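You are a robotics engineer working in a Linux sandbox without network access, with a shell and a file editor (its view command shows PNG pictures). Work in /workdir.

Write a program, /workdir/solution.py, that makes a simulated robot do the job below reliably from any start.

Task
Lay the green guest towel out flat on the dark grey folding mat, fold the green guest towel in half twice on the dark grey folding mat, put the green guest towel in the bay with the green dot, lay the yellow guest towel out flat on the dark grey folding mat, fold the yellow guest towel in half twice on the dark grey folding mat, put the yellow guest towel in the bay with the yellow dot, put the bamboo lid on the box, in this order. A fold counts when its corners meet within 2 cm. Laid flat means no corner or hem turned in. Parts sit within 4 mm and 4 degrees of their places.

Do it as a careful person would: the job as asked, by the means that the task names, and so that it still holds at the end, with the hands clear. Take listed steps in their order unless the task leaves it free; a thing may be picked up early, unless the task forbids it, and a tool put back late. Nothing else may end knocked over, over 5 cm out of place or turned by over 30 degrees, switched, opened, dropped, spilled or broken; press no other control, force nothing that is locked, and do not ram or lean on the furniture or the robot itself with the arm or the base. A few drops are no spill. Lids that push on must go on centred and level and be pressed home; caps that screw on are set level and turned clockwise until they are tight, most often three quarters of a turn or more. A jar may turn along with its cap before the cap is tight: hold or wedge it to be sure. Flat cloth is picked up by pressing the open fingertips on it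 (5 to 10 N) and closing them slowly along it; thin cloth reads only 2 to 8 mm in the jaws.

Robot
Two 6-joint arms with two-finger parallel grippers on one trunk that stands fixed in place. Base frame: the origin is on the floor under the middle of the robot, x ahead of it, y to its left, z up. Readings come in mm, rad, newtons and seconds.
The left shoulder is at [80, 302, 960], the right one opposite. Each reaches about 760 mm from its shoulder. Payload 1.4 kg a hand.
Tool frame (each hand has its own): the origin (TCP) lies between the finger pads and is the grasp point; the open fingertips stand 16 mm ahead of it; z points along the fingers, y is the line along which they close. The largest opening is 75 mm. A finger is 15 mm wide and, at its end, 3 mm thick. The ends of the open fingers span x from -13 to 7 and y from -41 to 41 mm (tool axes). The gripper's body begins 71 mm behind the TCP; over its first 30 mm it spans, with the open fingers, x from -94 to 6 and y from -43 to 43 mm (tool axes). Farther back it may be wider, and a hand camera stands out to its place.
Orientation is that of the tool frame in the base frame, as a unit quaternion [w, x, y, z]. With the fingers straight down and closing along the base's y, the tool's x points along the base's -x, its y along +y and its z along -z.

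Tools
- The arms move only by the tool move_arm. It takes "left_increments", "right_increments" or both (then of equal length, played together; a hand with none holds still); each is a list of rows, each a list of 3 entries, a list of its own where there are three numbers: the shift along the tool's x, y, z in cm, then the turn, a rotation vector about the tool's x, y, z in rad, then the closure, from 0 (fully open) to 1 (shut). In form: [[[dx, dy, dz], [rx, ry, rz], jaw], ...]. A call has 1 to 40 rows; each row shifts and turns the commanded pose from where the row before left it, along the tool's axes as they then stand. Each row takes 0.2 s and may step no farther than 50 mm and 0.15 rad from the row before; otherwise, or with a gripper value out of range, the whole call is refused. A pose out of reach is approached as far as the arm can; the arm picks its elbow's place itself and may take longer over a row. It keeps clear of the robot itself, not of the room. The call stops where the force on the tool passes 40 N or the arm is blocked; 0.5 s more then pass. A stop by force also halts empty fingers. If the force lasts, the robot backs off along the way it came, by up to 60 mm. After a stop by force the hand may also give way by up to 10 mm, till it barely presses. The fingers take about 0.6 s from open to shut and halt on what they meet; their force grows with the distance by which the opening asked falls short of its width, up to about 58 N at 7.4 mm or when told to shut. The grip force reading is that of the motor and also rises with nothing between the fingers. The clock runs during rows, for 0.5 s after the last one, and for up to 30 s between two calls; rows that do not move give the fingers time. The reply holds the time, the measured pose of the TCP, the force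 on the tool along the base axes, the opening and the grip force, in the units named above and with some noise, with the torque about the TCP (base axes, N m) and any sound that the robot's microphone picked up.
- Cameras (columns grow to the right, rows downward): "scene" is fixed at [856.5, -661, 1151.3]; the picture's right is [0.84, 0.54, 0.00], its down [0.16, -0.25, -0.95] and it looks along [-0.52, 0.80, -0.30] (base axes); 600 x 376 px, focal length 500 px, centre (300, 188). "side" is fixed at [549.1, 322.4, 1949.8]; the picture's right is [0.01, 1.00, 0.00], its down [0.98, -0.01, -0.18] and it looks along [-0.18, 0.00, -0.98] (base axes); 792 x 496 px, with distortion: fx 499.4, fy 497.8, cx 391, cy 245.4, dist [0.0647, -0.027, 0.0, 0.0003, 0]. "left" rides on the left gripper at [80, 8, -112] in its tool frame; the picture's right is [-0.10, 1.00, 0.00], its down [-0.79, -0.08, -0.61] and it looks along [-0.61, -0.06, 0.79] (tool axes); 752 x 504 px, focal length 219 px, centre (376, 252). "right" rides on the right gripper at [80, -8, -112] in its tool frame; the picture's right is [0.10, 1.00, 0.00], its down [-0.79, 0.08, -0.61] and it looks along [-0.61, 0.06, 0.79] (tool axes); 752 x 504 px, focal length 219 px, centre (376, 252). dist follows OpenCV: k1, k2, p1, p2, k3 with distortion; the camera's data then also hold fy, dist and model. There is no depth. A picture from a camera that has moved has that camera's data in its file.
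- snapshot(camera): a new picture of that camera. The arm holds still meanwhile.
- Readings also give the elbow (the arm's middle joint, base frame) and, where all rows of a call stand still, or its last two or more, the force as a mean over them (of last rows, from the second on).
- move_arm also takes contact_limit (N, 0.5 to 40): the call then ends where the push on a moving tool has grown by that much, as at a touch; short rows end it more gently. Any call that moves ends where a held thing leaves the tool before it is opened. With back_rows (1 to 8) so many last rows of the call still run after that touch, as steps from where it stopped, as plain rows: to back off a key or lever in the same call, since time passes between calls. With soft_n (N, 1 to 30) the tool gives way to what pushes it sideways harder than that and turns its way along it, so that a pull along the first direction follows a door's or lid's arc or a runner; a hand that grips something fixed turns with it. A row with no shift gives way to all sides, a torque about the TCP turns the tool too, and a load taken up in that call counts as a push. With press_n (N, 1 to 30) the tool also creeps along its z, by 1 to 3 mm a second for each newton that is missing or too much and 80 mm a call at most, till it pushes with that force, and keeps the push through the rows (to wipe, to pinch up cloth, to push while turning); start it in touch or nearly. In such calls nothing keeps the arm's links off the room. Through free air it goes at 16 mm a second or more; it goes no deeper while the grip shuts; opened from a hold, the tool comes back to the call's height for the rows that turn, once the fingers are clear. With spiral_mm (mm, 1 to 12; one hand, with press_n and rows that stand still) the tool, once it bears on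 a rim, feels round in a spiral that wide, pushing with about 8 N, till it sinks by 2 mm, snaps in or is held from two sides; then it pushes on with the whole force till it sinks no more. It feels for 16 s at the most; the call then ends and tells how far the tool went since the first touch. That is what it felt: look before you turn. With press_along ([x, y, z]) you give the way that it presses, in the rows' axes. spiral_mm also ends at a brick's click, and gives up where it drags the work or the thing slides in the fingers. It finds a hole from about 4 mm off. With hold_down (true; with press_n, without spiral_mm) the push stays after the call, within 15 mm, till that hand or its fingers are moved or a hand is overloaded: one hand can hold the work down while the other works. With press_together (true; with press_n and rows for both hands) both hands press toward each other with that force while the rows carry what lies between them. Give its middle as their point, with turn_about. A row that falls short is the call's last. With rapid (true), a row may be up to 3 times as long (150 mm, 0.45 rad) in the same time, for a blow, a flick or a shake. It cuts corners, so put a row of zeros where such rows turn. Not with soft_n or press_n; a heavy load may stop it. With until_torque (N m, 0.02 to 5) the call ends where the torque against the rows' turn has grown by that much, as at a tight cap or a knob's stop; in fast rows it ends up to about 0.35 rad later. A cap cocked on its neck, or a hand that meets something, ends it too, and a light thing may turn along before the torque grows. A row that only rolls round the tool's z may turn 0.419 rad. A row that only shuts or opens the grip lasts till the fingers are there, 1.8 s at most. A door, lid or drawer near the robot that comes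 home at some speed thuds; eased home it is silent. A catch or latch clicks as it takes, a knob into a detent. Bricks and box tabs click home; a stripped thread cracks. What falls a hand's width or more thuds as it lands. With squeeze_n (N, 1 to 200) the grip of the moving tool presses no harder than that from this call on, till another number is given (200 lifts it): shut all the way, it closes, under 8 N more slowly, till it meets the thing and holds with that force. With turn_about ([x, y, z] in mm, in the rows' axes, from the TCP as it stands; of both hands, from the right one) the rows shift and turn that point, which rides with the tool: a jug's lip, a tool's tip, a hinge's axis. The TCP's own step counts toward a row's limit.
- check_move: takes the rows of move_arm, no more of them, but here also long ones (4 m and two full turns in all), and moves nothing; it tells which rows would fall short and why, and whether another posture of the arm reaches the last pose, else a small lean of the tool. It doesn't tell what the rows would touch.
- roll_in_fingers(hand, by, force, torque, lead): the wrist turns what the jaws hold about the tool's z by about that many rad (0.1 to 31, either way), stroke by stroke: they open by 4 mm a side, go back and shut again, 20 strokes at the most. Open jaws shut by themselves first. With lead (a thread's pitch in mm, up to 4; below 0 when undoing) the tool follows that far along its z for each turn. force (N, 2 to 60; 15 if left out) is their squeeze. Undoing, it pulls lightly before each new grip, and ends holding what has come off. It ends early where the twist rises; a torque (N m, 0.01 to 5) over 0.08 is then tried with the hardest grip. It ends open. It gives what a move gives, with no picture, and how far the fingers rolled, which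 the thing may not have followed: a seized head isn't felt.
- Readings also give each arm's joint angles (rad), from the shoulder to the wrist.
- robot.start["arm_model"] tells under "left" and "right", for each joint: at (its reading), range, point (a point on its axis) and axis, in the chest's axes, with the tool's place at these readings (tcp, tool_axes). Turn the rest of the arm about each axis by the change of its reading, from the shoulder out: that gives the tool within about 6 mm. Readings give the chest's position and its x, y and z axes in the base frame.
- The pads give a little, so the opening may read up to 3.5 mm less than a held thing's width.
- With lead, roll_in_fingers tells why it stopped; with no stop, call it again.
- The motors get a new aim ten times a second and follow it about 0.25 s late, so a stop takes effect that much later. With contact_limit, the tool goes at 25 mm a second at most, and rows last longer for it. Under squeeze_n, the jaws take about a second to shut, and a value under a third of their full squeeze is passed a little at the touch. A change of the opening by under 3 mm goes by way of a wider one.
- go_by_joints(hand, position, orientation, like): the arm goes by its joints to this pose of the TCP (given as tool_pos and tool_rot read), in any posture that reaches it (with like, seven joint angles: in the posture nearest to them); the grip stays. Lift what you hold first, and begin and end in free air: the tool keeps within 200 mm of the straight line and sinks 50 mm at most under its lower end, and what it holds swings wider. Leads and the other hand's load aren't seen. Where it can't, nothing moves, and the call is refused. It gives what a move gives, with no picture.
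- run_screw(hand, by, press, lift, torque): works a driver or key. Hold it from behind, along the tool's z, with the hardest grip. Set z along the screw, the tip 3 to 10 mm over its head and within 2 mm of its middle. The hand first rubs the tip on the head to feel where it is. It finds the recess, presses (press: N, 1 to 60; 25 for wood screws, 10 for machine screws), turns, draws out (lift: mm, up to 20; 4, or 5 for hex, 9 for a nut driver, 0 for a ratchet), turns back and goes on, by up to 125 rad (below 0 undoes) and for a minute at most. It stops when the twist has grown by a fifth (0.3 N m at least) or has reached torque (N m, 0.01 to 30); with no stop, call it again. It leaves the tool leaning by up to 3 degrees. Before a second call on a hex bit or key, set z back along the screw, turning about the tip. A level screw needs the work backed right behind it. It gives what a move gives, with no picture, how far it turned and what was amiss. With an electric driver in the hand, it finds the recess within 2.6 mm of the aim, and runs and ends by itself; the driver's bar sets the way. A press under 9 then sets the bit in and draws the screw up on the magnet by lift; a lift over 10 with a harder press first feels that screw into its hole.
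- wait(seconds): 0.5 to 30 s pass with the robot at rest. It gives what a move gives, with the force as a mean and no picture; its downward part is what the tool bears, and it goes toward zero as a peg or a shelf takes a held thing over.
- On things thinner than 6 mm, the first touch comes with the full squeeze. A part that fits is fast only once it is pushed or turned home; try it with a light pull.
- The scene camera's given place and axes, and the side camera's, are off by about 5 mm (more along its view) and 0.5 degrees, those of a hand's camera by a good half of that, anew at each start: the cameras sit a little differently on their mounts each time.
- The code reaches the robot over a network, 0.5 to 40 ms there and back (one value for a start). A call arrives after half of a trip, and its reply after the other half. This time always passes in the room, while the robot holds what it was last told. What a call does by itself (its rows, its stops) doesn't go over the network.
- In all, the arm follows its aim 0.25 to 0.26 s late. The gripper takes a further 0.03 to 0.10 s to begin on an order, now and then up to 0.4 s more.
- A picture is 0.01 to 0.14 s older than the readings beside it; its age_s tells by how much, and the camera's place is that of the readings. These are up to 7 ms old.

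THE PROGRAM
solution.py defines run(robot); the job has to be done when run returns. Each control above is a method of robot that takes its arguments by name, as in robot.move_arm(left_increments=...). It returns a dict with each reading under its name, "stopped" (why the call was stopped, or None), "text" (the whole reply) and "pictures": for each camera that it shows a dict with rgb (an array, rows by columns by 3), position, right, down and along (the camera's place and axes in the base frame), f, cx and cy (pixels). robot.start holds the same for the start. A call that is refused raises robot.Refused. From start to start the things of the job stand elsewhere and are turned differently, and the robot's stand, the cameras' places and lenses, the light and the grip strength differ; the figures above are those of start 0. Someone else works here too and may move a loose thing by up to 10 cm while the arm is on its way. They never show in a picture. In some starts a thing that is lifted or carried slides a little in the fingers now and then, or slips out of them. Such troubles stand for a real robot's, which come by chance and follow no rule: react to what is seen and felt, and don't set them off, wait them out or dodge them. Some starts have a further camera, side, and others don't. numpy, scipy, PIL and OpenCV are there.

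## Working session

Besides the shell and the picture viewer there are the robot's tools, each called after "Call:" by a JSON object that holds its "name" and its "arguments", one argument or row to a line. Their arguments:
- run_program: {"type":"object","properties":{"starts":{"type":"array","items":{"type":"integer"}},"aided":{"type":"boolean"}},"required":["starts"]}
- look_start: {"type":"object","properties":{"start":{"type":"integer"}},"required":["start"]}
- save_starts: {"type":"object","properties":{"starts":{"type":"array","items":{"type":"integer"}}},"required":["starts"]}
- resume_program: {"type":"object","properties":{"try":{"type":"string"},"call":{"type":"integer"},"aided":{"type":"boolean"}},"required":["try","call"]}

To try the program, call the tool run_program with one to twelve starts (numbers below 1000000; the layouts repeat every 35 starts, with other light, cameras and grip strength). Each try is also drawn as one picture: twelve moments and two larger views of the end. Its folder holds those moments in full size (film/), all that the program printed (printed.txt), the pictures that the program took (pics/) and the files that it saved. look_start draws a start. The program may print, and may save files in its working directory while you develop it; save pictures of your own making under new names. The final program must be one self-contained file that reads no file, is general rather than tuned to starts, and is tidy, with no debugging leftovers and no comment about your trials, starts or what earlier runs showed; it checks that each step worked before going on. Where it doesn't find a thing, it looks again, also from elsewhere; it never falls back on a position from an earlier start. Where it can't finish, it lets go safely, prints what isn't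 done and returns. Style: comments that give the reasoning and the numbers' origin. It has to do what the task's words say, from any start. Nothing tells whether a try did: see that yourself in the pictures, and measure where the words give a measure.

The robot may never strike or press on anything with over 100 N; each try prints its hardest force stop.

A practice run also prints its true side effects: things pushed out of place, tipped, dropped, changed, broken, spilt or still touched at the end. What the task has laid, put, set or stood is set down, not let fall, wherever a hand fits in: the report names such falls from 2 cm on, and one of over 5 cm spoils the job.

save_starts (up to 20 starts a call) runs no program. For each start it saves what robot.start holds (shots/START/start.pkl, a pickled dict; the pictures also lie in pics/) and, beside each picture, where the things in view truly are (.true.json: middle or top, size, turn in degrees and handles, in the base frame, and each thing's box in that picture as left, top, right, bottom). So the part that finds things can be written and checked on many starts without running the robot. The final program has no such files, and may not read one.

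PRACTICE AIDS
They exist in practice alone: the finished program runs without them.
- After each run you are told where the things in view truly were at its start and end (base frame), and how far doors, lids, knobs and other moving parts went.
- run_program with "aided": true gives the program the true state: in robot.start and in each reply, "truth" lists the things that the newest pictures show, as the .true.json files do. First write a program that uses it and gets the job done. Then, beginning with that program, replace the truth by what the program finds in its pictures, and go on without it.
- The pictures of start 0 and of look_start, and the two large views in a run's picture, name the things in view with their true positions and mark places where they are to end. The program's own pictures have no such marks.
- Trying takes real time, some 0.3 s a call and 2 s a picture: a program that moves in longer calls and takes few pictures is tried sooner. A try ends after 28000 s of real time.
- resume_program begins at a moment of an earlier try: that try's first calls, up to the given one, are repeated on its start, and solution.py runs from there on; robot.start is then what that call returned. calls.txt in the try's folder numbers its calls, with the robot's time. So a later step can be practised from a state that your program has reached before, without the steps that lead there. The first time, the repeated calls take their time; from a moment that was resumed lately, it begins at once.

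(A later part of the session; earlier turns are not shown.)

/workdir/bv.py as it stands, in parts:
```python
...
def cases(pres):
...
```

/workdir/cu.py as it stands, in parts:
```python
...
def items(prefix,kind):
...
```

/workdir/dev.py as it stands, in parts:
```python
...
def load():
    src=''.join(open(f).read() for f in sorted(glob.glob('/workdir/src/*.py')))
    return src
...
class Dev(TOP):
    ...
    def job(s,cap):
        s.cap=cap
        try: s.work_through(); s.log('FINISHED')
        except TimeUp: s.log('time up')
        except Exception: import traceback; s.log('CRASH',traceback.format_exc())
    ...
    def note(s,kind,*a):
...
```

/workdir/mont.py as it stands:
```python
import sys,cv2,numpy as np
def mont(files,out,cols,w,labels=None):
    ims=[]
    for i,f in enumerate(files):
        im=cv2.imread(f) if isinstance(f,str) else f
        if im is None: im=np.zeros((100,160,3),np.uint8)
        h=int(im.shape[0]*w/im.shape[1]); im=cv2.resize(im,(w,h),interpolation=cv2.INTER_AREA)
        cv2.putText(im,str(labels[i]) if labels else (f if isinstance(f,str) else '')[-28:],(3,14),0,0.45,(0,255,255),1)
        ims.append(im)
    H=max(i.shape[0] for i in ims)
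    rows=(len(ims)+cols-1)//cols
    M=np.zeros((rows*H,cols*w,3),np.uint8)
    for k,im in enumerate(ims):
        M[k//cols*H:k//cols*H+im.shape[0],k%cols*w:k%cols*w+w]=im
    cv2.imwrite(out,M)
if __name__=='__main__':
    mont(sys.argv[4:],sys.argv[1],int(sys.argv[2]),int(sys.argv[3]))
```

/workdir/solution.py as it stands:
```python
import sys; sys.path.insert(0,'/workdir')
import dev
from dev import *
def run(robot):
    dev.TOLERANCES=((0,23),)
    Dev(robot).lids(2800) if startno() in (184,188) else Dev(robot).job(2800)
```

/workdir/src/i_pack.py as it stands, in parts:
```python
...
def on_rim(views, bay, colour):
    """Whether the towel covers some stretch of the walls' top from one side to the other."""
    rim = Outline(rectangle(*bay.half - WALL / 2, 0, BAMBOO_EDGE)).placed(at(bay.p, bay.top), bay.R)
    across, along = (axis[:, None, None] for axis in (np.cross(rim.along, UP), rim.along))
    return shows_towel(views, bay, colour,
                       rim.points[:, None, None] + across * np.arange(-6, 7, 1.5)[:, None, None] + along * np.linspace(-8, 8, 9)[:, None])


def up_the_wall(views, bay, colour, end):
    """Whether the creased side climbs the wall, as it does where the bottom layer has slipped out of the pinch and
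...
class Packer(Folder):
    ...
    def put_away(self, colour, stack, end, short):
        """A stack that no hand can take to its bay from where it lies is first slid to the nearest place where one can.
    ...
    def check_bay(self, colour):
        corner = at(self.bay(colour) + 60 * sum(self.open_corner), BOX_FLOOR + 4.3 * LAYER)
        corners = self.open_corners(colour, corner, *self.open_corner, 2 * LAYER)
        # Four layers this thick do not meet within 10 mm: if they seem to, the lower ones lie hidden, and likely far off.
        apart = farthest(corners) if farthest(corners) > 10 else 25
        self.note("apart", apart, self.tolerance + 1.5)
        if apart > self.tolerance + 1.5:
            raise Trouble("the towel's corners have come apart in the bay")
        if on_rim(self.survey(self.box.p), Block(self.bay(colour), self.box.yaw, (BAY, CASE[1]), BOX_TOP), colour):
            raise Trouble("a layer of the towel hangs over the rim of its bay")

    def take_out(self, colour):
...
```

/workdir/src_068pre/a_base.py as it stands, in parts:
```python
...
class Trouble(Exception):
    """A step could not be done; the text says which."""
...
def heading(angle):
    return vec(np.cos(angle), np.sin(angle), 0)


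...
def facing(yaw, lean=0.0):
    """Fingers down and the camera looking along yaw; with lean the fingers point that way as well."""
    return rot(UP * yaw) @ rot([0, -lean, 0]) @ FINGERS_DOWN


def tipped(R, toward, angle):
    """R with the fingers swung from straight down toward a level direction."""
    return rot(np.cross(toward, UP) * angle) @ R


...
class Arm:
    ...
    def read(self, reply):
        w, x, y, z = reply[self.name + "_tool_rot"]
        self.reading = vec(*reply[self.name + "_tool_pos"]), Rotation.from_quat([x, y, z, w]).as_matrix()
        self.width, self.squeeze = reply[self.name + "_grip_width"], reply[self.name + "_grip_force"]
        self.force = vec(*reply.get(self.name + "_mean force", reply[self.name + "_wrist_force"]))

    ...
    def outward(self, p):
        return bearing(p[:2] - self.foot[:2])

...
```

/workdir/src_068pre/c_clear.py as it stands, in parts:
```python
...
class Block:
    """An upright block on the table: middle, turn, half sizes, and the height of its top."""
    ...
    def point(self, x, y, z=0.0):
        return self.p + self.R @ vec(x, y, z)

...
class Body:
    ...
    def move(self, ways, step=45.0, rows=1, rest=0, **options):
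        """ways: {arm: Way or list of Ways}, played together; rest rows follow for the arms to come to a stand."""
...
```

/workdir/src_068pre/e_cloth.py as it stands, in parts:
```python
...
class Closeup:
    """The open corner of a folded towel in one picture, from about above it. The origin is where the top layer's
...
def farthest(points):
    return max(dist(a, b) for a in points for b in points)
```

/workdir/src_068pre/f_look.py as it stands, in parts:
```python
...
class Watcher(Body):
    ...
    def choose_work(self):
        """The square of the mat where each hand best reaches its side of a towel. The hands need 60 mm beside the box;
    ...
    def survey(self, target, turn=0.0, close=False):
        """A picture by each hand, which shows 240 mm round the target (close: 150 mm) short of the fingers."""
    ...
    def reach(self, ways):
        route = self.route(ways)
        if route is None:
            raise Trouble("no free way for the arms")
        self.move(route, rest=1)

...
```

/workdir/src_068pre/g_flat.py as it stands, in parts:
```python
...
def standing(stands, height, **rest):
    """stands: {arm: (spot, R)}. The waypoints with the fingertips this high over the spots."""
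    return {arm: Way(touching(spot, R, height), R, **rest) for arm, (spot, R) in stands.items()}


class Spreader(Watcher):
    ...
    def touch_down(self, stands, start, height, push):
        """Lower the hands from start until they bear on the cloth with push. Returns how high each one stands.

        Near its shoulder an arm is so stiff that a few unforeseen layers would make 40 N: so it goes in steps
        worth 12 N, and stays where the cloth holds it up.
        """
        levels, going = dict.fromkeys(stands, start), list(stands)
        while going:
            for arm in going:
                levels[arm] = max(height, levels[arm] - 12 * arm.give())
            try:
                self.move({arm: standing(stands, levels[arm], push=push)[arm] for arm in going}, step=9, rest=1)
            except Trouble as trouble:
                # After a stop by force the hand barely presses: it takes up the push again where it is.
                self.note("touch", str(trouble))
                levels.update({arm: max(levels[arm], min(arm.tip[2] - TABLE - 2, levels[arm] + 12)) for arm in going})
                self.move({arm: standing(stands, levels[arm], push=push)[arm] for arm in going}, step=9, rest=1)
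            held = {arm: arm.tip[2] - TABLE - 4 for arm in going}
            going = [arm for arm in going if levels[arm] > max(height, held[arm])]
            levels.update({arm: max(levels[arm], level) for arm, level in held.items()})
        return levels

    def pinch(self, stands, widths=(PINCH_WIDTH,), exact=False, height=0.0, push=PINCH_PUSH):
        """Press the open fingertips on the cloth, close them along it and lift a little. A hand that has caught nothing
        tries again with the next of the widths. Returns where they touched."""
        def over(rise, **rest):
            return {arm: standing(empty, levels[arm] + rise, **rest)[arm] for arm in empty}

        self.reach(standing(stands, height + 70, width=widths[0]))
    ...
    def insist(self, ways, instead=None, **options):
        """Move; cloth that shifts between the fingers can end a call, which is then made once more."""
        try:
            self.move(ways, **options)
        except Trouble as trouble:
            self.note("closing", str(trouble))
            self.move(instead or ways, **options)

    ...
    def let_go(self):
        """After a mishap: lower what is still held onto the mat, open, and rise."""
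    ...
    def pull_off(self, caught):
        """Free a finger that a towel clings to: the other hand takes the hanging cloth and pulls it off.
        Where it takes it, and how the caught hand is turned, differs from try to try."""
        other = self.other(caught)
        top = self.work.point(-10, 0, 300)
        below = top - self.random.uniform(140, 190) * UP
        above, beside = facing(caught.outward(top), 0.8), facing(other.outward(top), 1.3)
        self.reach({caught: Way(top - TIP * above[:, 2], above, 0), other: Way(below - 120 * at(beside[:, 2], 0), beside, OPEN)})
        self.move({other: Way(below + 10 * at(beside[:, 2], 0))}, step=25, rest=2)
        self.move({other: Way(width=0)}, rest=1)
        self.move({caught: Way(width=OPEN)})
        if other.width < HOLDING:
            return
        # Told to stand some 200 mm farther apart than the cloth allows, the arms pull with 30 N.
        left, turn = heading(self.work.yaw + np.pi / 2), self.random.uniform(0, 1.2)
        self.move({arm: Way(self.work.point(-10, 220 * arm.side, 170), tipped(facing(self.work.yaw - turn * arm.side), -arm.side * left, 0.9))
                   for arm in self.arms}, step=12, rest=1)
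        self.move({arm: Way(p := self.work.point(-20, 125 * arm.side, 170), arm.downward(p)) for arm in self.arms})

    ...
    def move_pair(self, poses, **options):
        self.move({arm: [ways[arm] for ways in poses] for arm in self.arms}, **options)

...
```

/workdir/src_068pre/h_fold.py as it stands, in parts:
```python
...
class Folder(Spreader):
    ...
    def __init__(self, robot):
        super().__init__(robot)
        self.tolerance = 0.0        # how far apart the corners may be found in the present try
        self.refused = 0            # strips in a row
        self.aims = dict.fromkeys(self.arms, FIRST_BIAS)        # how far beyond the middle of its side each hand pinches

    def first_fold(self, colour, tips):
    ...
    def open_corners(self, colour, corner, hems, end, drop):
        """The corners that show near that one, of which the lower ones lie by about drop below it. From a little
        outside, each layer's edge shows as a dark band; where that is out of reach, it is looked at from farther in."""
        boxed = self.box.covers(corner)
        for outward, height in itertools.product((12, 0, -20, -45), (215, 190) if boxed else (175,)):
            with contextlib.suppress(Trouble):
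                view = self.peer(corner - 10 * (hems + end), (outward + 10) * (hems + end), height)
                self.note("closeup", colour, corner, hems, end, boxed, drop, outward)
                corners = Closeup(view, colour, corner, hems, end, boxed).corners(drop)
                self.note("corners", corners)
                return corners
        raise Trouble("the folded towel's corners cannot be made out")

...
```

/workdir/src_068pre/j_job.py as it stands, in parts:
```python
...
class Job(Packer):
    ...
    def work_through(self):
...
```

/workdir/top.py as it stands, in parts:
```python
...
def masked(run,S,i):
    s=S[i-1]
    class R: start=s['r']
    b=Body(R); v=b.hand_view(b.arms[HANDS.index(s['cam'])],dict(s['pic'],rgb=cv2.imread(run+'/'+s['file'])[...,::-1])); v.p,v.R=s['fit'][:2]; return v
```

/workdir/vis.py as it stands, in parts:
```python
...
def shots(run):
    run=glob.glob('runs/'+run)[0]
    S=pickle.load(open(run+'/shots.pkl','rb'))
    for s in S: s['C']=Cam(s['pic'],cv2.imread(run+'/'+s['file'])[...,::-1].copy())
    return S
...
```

View /workdir/view/a.png

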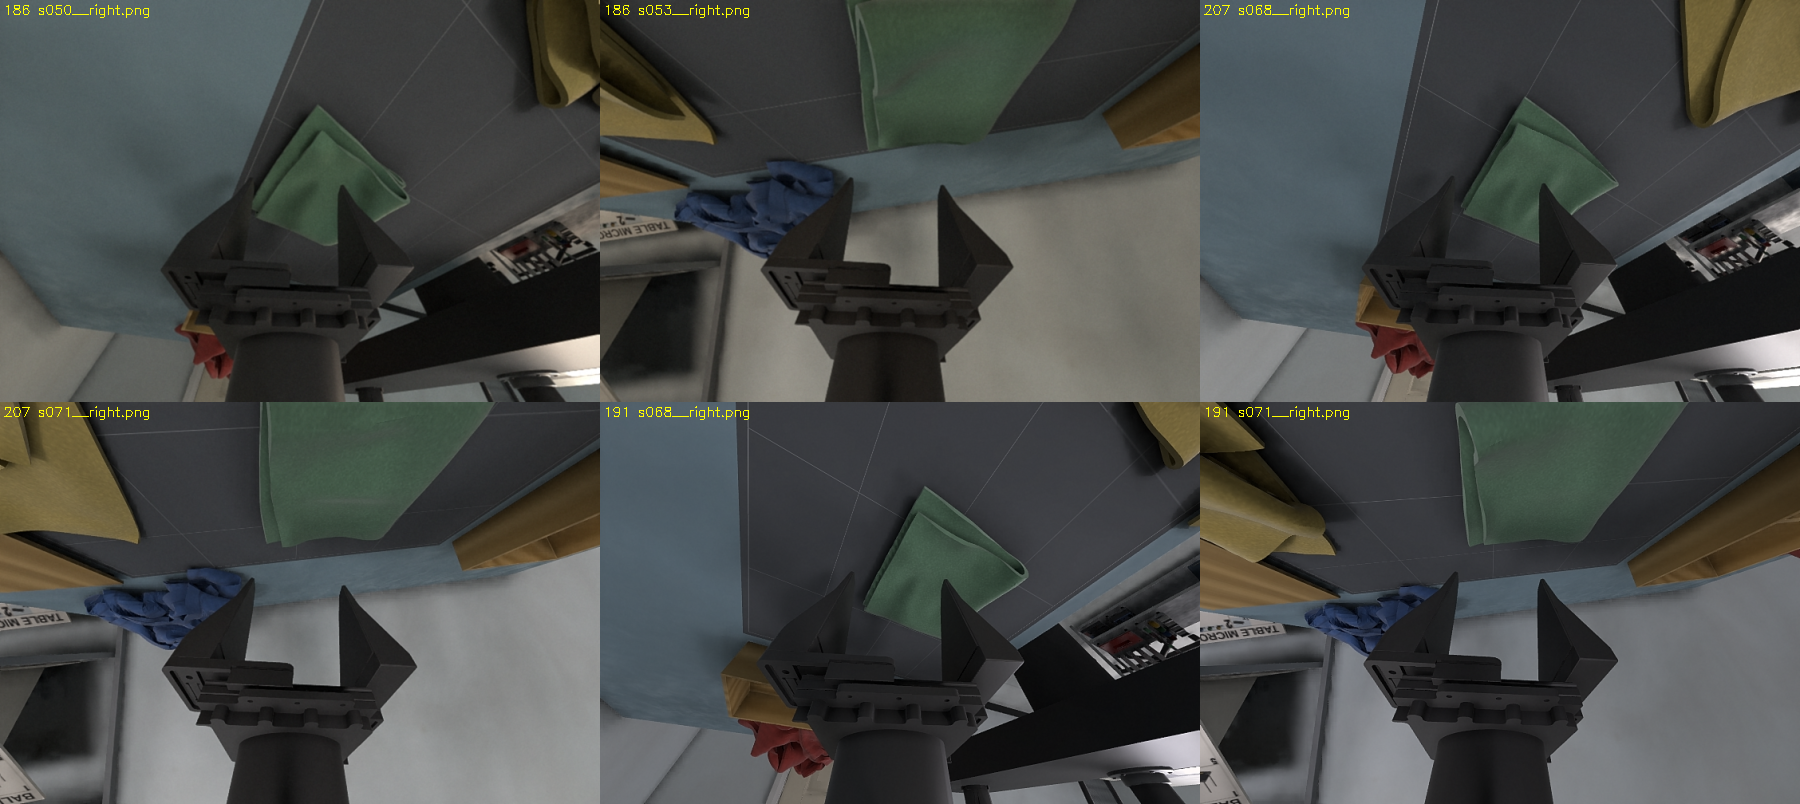

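```bash
cd /workdir && python - <<'E'
s=open('src/g_flat.py').read()
s=s.replace('''            levels.update({arm: max(levels[arm], level) for arm, level in held.items()})
        return levels
''','''            levels.update({arm: max(levels[arm], level) for arm, level in held.items()})
        # Fingertips that stick instead of sliding make the arm stiffer still, and closing them adds some 10 N.
        for _ in range(3):
            if pressing := [arm for arm in stands if np.linalg.norm(arm.force) > 28]:
                self.note("easing", *[arm.force for arm in pressing])
                levels.update({arm: levels[arm] + 2.5 for arm in pressing})
                self.insist({arm: standing(stands, levels[arm], push=push)[arm] for arm in pressing}, rest=1)
        return levels
''')
open('src/g_flat.py','w').write(s)
s=open('src/h_fold.py').read()
s=s.replace('''                corners = Closeup(view, colour, corner, hems, end, boxed).corners(drop)
''','''                self.closeup = Closeup(view, colour, corner, hems, end, boxed)
                corners = self.closeup.corners(drop)
''')
s=s.replace('''        self.refused = 0            # strips in a row
''','''        self.refused = 0            # strips in a row
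        self.closeup = None         # the last one taken
''')
open('src/h_fold.py','w').write(s)
s=open('src/i_pack.py').read()
s=s.replace('''        if on_rim(self.survey(self.box.p), Block(self.bay(colour), self.box.yaw, (BAY, CASE[1]), BOX_TOP), colour):
            raise Trouble("a layer of the towel hangs over the rim of its bay")
''','''        views = [self.closeup.view] + self.survey(self.box.p)
        bay = Block(self.bay(colour), self.box.yaw, (BAY, CASE[1]), BOX_TOP)
        if on_rim(views[1:], bay, colour) or up_the_wall(views, bay, colour, self.open_corner[1]):
            raise Trouble("a layer of the towel has slipped and lies against the wall of its bay")
''')
open('src/i_pack.py','w').write(s)
E
python - <<'E'
from dev import *
from mont import mont
run='runs/067_start178'; S=pickle.load(open(run+'/shots.pkl','rb'))
ks=[k for k,s in enumerate(S) if 119<s['r']['time']<215]
ims=[];lab=[]
for k in ks[:18]: ims.append(cv2.imread(run+'/'+S[k]['file'])); lab.append('%.0f %s'%(S[k]['r']['time'],S[k]['cam']))
mont(ims,'view/a.png',5,380,lab)
for k in ks[:18:2]: print(S[k]['r']['time'],S[k]['r']['left_tool_pos'],[(np.array(t['own_corners']).astype(int).tolist(),t['top_z']) for t in S[k]['truth'] if 'green guest' in t['name']])
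E
grep -l clings runs/0[56]*/log.txt | while read f; do echo $f $(grep -c clings $f); done; ls runs/067_start178 | grep -v "^s0"
```

```text
119.9 [448.8, 106.3, 766.8] [([[341, 137, 743], [323, -118, 743], [525, -137, 743], [550, 119, 748]], 762.0)]
132.3 [425.5, 103.2, 900.4] [([[403, 140, 755], [423, -48, 743], [437, -42, 749], [429, 174, 781]], 886.0)]
134.4 [344.2, 159.4, 1042.6] [([[292, 174, 903], [360, 167, 757], [374, 161, 775], [315, 225, 924]], 1029.0)]
155.0 [345.1, 200.7, 1049.2] [([[300, 207, 906], [393, 166, 781], [421, 174, 796], [314, 277, 949]], 1037.0)]
157.0 [374.8, 141.4, 1042.8] [([[317, 144, 901], [377, 173, 764], [416, 165, 772], [316, 206, 947]], 1032.0)]
180.5 [348.2, 200.3, 1039.7] [([[265, 293, 918], [379, 157, 759], [339, 263, 771], [374, 319, 954]], 1031.0)]
182.3 [376.9, 140.2, 1033.9] [([[277, 143, 910], [408, 172, 745], [367, 197, 765], [357, 267, 957]], 1026.0)]
204.5 [348.4, 199.7, 1040.3] [([[326, 316, 911], [387, 153, 761], [355, 166, 787], [366, 321, 954]], 1034.0)]
206.4 [377.6, 140.7, 1033.8] [([[305, 230, 905], [416, 141, 750], [387, 153, 783], [355, 264, 952]], 1029.0)]
runs/061_start10/log.txt 2
runs/061_start17/log.txt 2
runs/061_start21/log.txt 4
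runs/061_start26/log.txt 1
runs/061_start4/log.txt 3
runs/061_start6/log.txt 1
runs/061_start8/log.txt 1
runs/062_start80/log.txt 1
runs/062_start82/log.txt 2
runs/067_start178/log.txt 11
calls.txt
film
film.png
log.txt
pics
printed.txt
shapes.pkl
shots.pkl
solution.py
states.pkl
```

View /workdir/view/a.png

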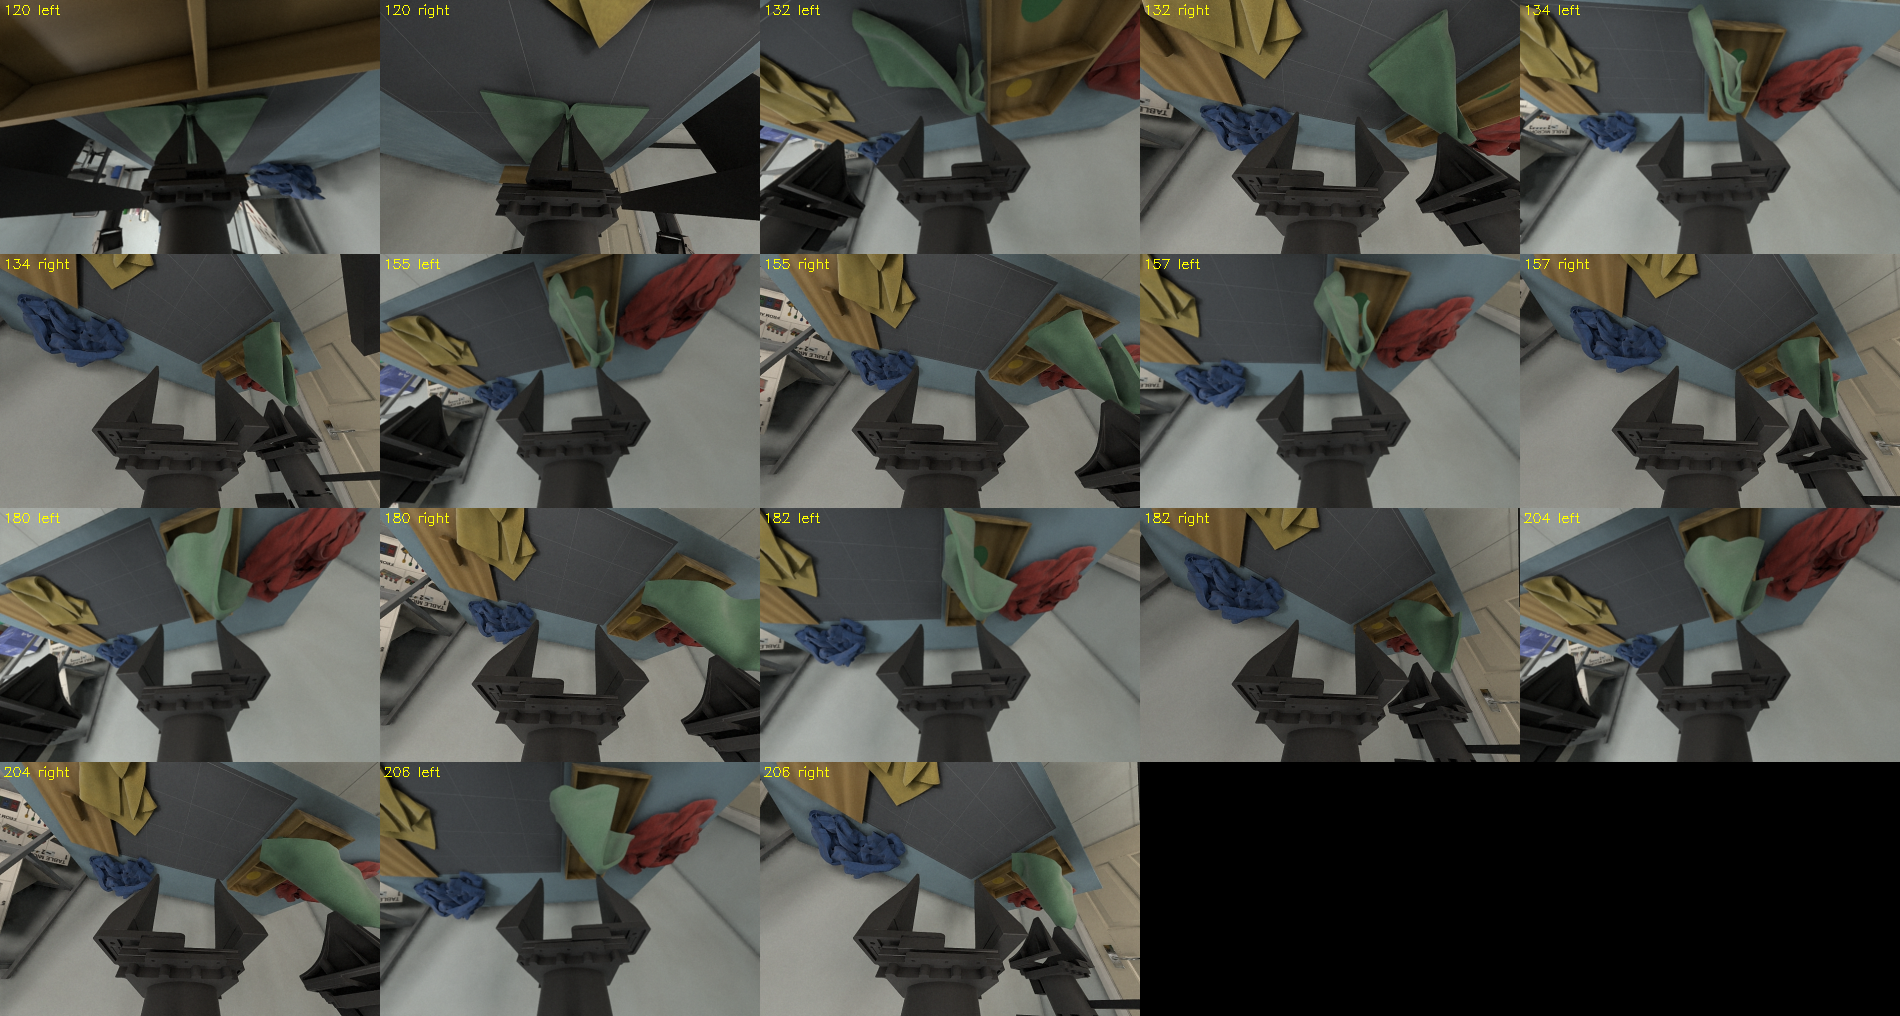

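```bash
cd /workdir && python - <<'E'
s=open('src/g_flat.py').read()
old=s[s.index("        # Told to stand some 200 mm farther apart"):s.index("        self.move({arm: Way(p := self.work.point(-20, 125 * arm.side, 170)")]
new='''        left = heading(self.work.yaw + np.pi / 2)

        def pulling(apart, turn, tilt):
            return {arm: Way(self.work.point(-10, apart / 2 * arm.side, 170),
                             tipped(facing(self.work.yaw - turn * arm.side), -arm.side * left, tilt)) for arm in self.arms}

        # Told to stand some 200 mm farther apart than the cloth allows, the arms pull with 30 N. Before that, a lighter
        # pull is swept round the fingertip.
        self.move_pair([pulling(350, self.random.uniform(0, 1.2), tilt) for tilt in (0.9, 0.2, 0.3)], step=12)
        self.move(pulling(440, self.random.uniform(0, 1.2), self.random.uniform(0.3, 0.9)), step=12, rest=1)
'''
s=s.replace(old,new); open('src/g_flat.py','w').write(s)
E
cat > sv.py <<'E'
from cu import *
R=[]
for pre in sys.argv[1:]:
  for run,S,f,C in items(pre,'stack'):
    v=masked(run,S,f['view'])
    try: P=Closeup(v,f['colour'],f['corner'],f['N'],f['E'],f['boxed']).corners(f['drop'])
    except Trouble: continue
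    if f['boxed']:
        ax=np.c_[f['N'],f['E']]
        R.append((round(farthest(P),1),round(farthest(C),1),run[5:],f['colour'][0],((P-P[0])@ax).round().astype(int).tolist(),((C-C[-1])@ax).round().astype(int).tolist()))
for r in sorted(R): print(*r)
E
python sv.py 063 064 065 066 067; cat t16.py | head -40; cat build.py
```

```text
5.1 25.7 066_start151 g [[0, 0], [1, 5], [3, 3]] [[-22, 13], [-18, 18], [3, 7], [0, 0]]
5.7 18.4 065_start138 y [[0, 0], [5, 0], [6, -1]] [[8, -1], [-8, 8], [-3, 5], [0, 0]]
8.8 168.4 066_start173 g [[0, 0], [8, 2], [9, 1]] [[-46, 162], [-22, 165], [-32, 162], [0, 0]]
8.9 157.9 065_start125 g [[0, 0], [0, 9], [1, 8]] [[-29, 153], [-17, 157], [-19, 147], [0, 0]]
9.4 33.8 067_start207 g [[0, 0], [7, 6], [8, 5]] [[-2, -24], [9, 8], [4, -15], [0, 0]]
13.4 12.1 066_start153 g [[0, 0], [12, 5], [13, 4]] [[6, 3], [3, 8], [11, 5], [0, 0]]
14.1 16.3 067_start197 g [[0, 0], [8, 12], [8, 11]] [[7, 7], [-3, 16], [7, 13], [0, 0]]
14.3 15.7 067_start191 g [[0, 0], [6, 13], [6, 13]] [[-3, 5], [2, 7], [7, 14], [0, 0]]
15.3 179.1 066_start143 g [[0, 0], [1, 15], [2, 14]] [[-3, 165], [7, 179], [6, 163], [0, 0]]
15.5 16.2 065_start138 g [[0, 0], [14, 7], [14, 6]] [[15, 6], [5, 12], [9, 9], [0, 0]]
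16.3 20.6 067_start197 y [[0, 0], [6, 15], [6, 15]] [[-4, 10], [-10, 18], [4, 14], [0, 0]]
16.7 16.3 067_start189 g [[0, 0], [11, 13], [11, 13]] [[15, -1], [10, 12], [11, 12], [0, 0]]
16.8 37.0 067_start186 g [[0, 0], [14, 8], [15, 8]] [[8, -27], [7, 10], [16, 9], [0, 0]]
16.9 18.4 065_start136 y [[0, 0], [11, 13], [10, 13]] [[11, 11], [-4, 18], [6, 14], [0, 0]]
17.0 17.2 065_start107 g [[0, 0], [6, 16], [6, 15]] [[-5, 1], [-2, 0], [5, 15], [0, 0]]
17.3 16.1 065_start127 y [[0, 0], [4, 17], [6, 0], [4, 16]] [[4, 1], [-3, 10], [2, 16], [0, 0]]
17.8 20.0 066_start159 g [[0, 0], [7, 16], [8, 15]] [[6, 12], [0, 20], [7, 15], [0, 0]]
18.0 18.0 065_start107 y [[0, 0], [8, 16], [9, 16]] [[9, -5], [-3, 5], [8, 13], [0, 0]]
18.6 17.8 065_start125 y [[0, 0], [-1, 19]] [[1, 12], [-11, 14], [-5, 15], [0, 0]]
18.9 14.3 063_start71 g [[0, 0], [6, 13], [6, 13], [-7, 18]] [[3, 14], [4, 11], [6, 13], [0, 0]]
19.3 17.9 065_start127 g [[0, 0], [-8, 17], [-1, -1], [-8, 17]] [[-8, 15], [-6, 13], [-8, 16], [0, 0]]
20.3 16.3 063_start75 g [[0, 0], [8, 13], [8, 13], [-5, 20]] [[-3, 16], [8, 5], [9, 9], [0, 0]]
20.7 125.2 067_start195 g [[0, 0], [-12, 13], [-2, -4], [-12, 13], [-13, 14]] [[-39, 119], [-16, 104], [-27, 122], [0, 0]]
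20.8 19.9 065_start136 g [[0, 0], [3, 21], [3, 21]] [[3, 17], [-6, 19], [1, 17], [0, 0]]
20.8 20.6 066_start141 g [[0, 0], [12, 3], [12, 3], [-6, 13]] [[4, 5], [-4, 14], [14, 4], [0, 0]]
22.2 21.9 065_start107 y [[0, 0], [1, 12], [1, 12], [-9, 20]] [[-9, 20], [-5, 4], [-1, 13], [0, 0]]
22.3 15.0 065_start134 g [[0, 0], [-5, 22]] [[-3, 3], [3, 3], [12, 3], [0, 0]]
22.6 21.9 065_start131 g [[0, 0], [-7, 19], [1, -2], [-6, 18]] [[-8, 10], [-9, 20], [-8, 17], [0, 0]]
23.4 23.3 067_start182 g [[0, 0], [9, 8], [9, 8], [-9, 22]] [[11, 4], [-3, 3], [-6, 20], [0, 0]]
24.0 22.2 063_start80 g [[0, 0], [-4, 24], [-4, 24]] [[-2, 16], [-3, 22], [-1, 15], [0, 0]]
27.9 27.7 065_start118 g [[0, 0], [19, -7], [17, -6], [-2, 12]] [[15, -9], [-2, 0], [-3, 12], [0, 0]]
29.2 27.7 063_start75 g [[0, 0], [8, 28], [8, 28]] [[6, 27], [6, 13], [2, 15], [0, 0]]
30.8 28.7 065_start107 y [[0, 0], [-13, 27], [5, 4], [-4, 10], [-13, 28]] [[-14, 25], [-3, 10], [4, 5], [0, 0]]
32.7 31.3 063_start20 g [[0, 0], [3, 33], [3, 33]] [[4, 31], [-5, 15], [-7, 14], [0, 0]]
33.7 32.0 065_start136 y [[0, 0], [9, 29], [8, 30], [-3, 34]] [[8, 27], [-1, 32], [6, 15], [0, 0]]
34.5 32.0 065_start127 y [[0, 0], [0, 15], [2, 13], [-22, 26]] [[-7, 4], [-20, 25], [1, 14], [0, 0]]
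40.5 28.4 065_start121 g [[0, 0], [39, -8], [40, -9], [18, 2]] [[-1, 11], [4, 10], [-18, 22], [0, 0]]
54.4 56.4 066_start170 g [[0, 0], [6, 10], [31, -37], [5, 11]] [[31, -37], [-1, -3], [3, 12], [0, 0]]
67.2 70.8 066_start162 g [[0, 0], [6, 2], [46, -49], [5, 3]] [[7, -12], [48, -52], [5, 2], [0, 0]]
70.3 140.5 064_start20 g [[0, 0], [-36, -47], [-26, -65], [-35, -48], [-50, -33]] [[-34, 100], [-73, 120], [-24, 84], [0, 0]]
from mock import *
import dev
for n in (9,13):
    j=job(n); j.work=j.choose_work(); s=j; j.robot.hold=4
    p=at(vis.truth(j.robot.start,'green guest')['centre'],740); a=s.left; yaw=a.outward(p); s.pinch({a:(p,facing(yaw,level_lean(a,p,yaw,s.blocks,55,0.15)))},[55,65],height=5)
    s.move({a:[Way(q,a.downward(q)) for q in(at(p,1020),vec(380,s.box.p[1]+150,1020),vec(380,s.box.p[1]+250,900))]},rest=1); s.move({a:Way(width=75)},rest=2); s.move({a:Way(at(a.goal[0],1000))})
    j.robot.hold=20; stop=Block(j.work.p,j.box.yaw,CASE,TABLE)
    print(j.move_lid(0,stop,0),j.lid.p,j.move_lid(0,j.box,SEAT),j.lid.p,j.lid.top,j.press_lid())
# strip: sign of the crease distance
import pickle
from top import masked
run='runs/066_start141'; S=pickle.load(open(run+'/shots.pkl','rb')); f=pickle.load(open(run+'/folds.pkl','rb'))[0]; p,yaw,half=f['block']
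sh=towel_shape([masked(run,S,n) for n in f['views']],'green',Block(p,yaw,(130,190),TABLE),[])
crease,along,_=line_through(sh.side(yaw+np.pi)[::-1]); print([np.cross(c-crease,along)[2] for c in f['C']])
# whole stow in the mock
j=job(9); j.robot.hold=9; j.find_box=lambda:None; j.outlines['green']=np.zeros((3,3))
j.put_away('green',Block(vec(461,-93,740),0,(71,64),TABLE),vec(0,-1,0),18.); print('stowed',j.open_corner)
"""src/*.py -> solution.py, without the note() statements"""
import ast, glob, re, sys
src=''.join(open(f).read() for f in sorted(glob.glob('/workdir/src/*.py')))
lines=src.split('\n'); drop=set()
for n in ast.walk(ast.parse(src)):
    if isinstance(n,ast.Expr) and isinstance(n.value,ast.Call) and isinstance(n.value.func,ast.Attribute) and n.value.func.attr=='note':
        drop|=set(range(n.lineno-1,n.end_lineno))
out='\n'.join(l for k,l in enumerate(lines) if k not in drop)
ast.parse(out); assert '.note(' not in out
open(sys.argv[1] if len(sys.argv)>1 else '/workdir/solution.py','w').write(out)
print(len(out.split('\n')),'lines')
```

```bash
cd /workdir && cat > t17.py <<'E'
from mock import *
import dev
for n in (3,9,11,20):
    j=job(n); j.work=j.choose_work(); ok=0
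    for a in j.arms:
        for k in range(4):
            j.robot.hold=5
            try: j.pull_off(a); ok+=1
            except Trouble as t: print(n,a.name,t)
            j.let_go()
    print(n,ok)
j=job(9); j.robot.hold=9; j.find_box=lambda:None; j.outlines['green']=np.zeros((3,3))
j.put_away('green',Block(vec(461,-93,740),0,(71,64),TABLE),vec(0,-1,0),18.); print('stowed',j.open_corner)
# easing branch
a=j.left; p=j.work.point(0,80); st={a:(p,facing(a.outward(p),0.2))}
j.reach(standing(st,70,width=55)); old=a.read
def read(r): old(r); a.force=vec(0,0,33)
a.read=read; print(j.touch_down(st,30,0,7)); a.read=old
# check_bay on stored pictures
from bv import cases,masked
for run,S,ids,u,box,xy,top in cases(['067']):
    V=[masked(run,S,k) for k in ids[:3]]; j.box=box; j.open_corner=(u['N'],u['E']); j.tolerance=19
    j.peer=lambda *a:V[0]; j.survey=lambda *a:V[1:]; j.note=lambda *a:None
    try: j.check_bay(u['colour']); print(run,xy,'accepted')
    except Trouble as t: print(run,xy,t)
E
timeout 200 python t17.py; cat > trial.py <<'E'
"""the self-contained build with its notes printed and a wall-clock cut-off: trial.py HH:MM"""
import glob,sys,calendar,time,ast
src=''.join(open(f).read() for f in sorted(glob.glob('/workdir/src/*.py')))
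h,m=map(int,sys.argv[1].split(':')); t=time.gmtime(); cut=calendar.timegm((t.tm_year,t.tm_mon,t.tm_mday,h,m,0))
src=src[:src.rindex('def run(robot):')]+'''class CutOff(Exception):
    pass


def brief(x):
    if isinstance(x, (list, tuple)):
        return [brief(y) for y in x]
    if isinstance(x, np.ndarray):
        return np.round(x, 1).tolist()
    if isinstance(x, Shape):
        return "area %%.2f" %% (x.area / 62500)
    if isinstance(x, Block):
        return [np.round(x.p[:2]).tolist(), round(float(x.yaw), 2), np.round(2 * x.half).tolist()]
    if isinstance(x, Arm):
        return x.name
    if isinstance(x, dict):
        return [brief(y) for y in x.values()]
    return round(float(x), 2) if isinstance(x, float) else x


class Trial(Job):
    begun, calls, cut = time.time(), 0, False

    def note(self, *values):
        print("[%%.0f/%%.0f]" %% (time.time() - self.begun, self.reply["time"]), *map(brief, values), flush=True)

    def call(self, control, **arguments):
        if not self.cut and 0 < time.time() - %d < 1800 and all(arm.jaw < 0.9 for arm in self.arms):
            self.cut = True
            raise CutOff()
        super().call(control, **arguments)
        if self.reply["stopped"]:
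            self.note("stopped", self.reply["stopped"][:90])

    def take_out(self, colour):
        self.note("take out")
        super().take_out(colour)


def run(robot):
    trial = Trial(robot)
    try:
        trial.work_through()
        trial.note("returned")
    except CutOff:
        trial.note("cut off")
''' % cut
ast.parse(src); open('/workdir/solution.py','w').write(src); print(cut-time.time(),'s to the cut')
E
```

```text
3 8
9 8
11 8
20 8
stowed (array([1., 0., 0.]), array([ 0., -1.,  0.]))
{<dev.Arm object at 0x7f8a91bb0250>: 7.5}
runs/067_start182 23 the towel's corners have come apart in the bay
runs/067_start186 37 a layer of the towel has slipped and lies against the wall of its bay
runs/067_start189 16 accepted
runs/067_start191 16 accepted
runs/067_start195 125 the towel's corners have come apart in the bay
runs/067_start197 16 accepted
runs/067_start197 21 accepted
runs/067_start207 34 the towel's corners have come apart in the bay
```

```bash
cd /workdir && cp -r src src_068 && python trial.py 06:28 && rm -f STOP && cat mock.py | head -40 && python - <<'E'
import solution as S, mock, numpy as np, pickle
j=mock.job(9); t=S.Trial(j.robot._r if hasattr(j.robot,'_r') else j.robot)
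b=S.Block(S.vec(1,2,3),0.3,(3,4),740)
t.note('x',b,t.left,{t.left:(S.vec(1,2,3),np.eye(3))},[(S.vec(1,2,3),True)],None,np.float64(3.333),np.float32(2.2),3,[('l',3.3)])
t.mat,t.work,t.box,t.lid=[S.Block(x.p,x.yaw,x.half,x.top) for x in (j.mat,j.work,j.box,j.lid)]
t.robot.hold=5; p=t.work.point(0,80); t.pinch({t.left:(p,S.facing(t.left.outward(p),0.2))}); print('ok')
E
grep -n "note(" src/*.py | sed 's/.*note(/note(/' | tr '\n' ';' | cut -c1-2500
```

```text
6721.75558423996 s to the cut
from dev import *
import vis
class Mock:
    """follows commands exactly; no pictures"""
    class Refused(Exception): pass
    def __init__(s,n):
        s.start=vis.start(n); s.r={k:v for k,v in s.start.items() if k not in('pictures',)}; s.r.update(stopped=None,text=''); s.t=0; s.hold=4.0
    def move_arm(s,**k):
        for h in HANDS:
            rows=k.get(h+'_increments')
            if not rows: continue
            w,x,y,z=s.r[h+'_tool_rot']; R=Rotation.from_quat([x,y,z,w]).as_matrix(); p=vec(*s.r[h+'_tool_pos'])
            for d,t,j in rows: p=p+R@vec(*d)*10; R=R@rot(t)
            x,y,z,w=Rotation.from_matrix(R).as_quat(); s.r[h+'_tool_rot']=[w,x,y,z]; s.r[h+'_tool_pos']=p.tolist(); s.r[h+'_grip_width']=max(75*(1-j),s.hold); n=len(rows)
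        s.r['time']+=n*.2+.5
        return dict(s.r)
    def check_move(s,**k): return dict(text='')
def job(n):
    m=Mock(n); j=TOP(m); j.note=lambda *a:None
    T=lambda n: vis.truth(m.start,n)
    j.mat=Block(T('folding mat')['top'],np.radians(T('folding mat')['yaw']+90),MAT,TABLE)
    j.box=Block(T('towel box')['centre'],np.radians(T('towel box')['yaw']+90),CASE,BOX_TOP); j.lid=Block(T('lid')['centre'],np.radians(T('lid')['yaw']+90),CASE,TABLE+13)
    j.waiting='yellow'; j.work=j.choose_work(); j.look=lambda a:None
    return j
[0/0] x [[1.0, 2.0], 0.3, [6.0, 8.0]] left [[[1.0, 2.0, 3.0], [[1.0, 0.0, 0.0], [0.0, 1.0, 0.0], [0.0, 0.0, 1.0]]]] [[[1.0, 2.0, 3.0], True]] None 3.33 2.2 3 [['l', 3.3]]
note("box", box, score, doubt);note("lid", lid, score, doubt);note("touch", str(trouble));note("easing", *[arm.force for arm in pressing]);note("caught", width, [(arm.name[0], arm.width) for arm in empty]);note("closing", str(trouble));note("trouble", str(trouble));note("refused", gap);note("taut", reached, apart, side);note("choice", 0, [(g.spot, g.corner) for g in grips]);note("room", self.waiting, shape, depths.max());note("unpucker", tug);note("shape", colour, shape, tips);note("pinched", stands);note("aims", *map(float, self.aims.values()));note("folded", colour, 1, shape, strip, filled);note("apart", dist(*ends[side]), 0);note("slide", shift);note("stage", "top", arm, way, hems, resting.mean(0), outer);note("end", arm, way, flap, arm.tip - touched);note("resting", resting);note("apart", apart, self.tolerance);note("folded", colour, 2, shape, stack, filled);note("layers", colour, stack.R[:, 0], way, "F2");note("closeup", colour, corner, hems, end, boxed, drop, outward);note("corners", corners);note("strip", strip, ends, stand[0].side, apart);note('stow', arm.name, cost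, take[:, 2], put[:, 2], turn[0], (grip - self.bay(colour)) @ turn @ end);note("flap", float(flap));note("over bay", colour, turn @ stack.R[:, 0], turn @ end);note("stowed", colour, *self.open_corner);note("apart", apart, self.tolerance + 1.5);note("knob", arm.width);note("lifted", arm);note("lifted", arm);note("lifted", arm);note("pressed", *heights);note("trouble", str(uneven));note("done", colour);Traceback (most recent call last):
  File "<stdin>", line 6, in <module>
  File "/workdir/solution.py", line 1398, in pinch
    self.look(arm)          # calibrates the arm in this very posture
    ~~~~~~~~~^^^^^
  File "/workdir/solution.py", line 1094, in look
    return placed_view(arm, self.hand_view(arm), self.mat)
                            ~~~~~~~~~~~~~~^^^^^
  File "/workdir/solution.py", line 697, in hand_view
    view = View(picture or self.robot.snapshot(camera=arm.name)["pictures"][arm.name])
                           ^^^^^^^^^^^^^^^^^^^
AttributeError: 'Mock' object has no attribute 'snapshot'
```

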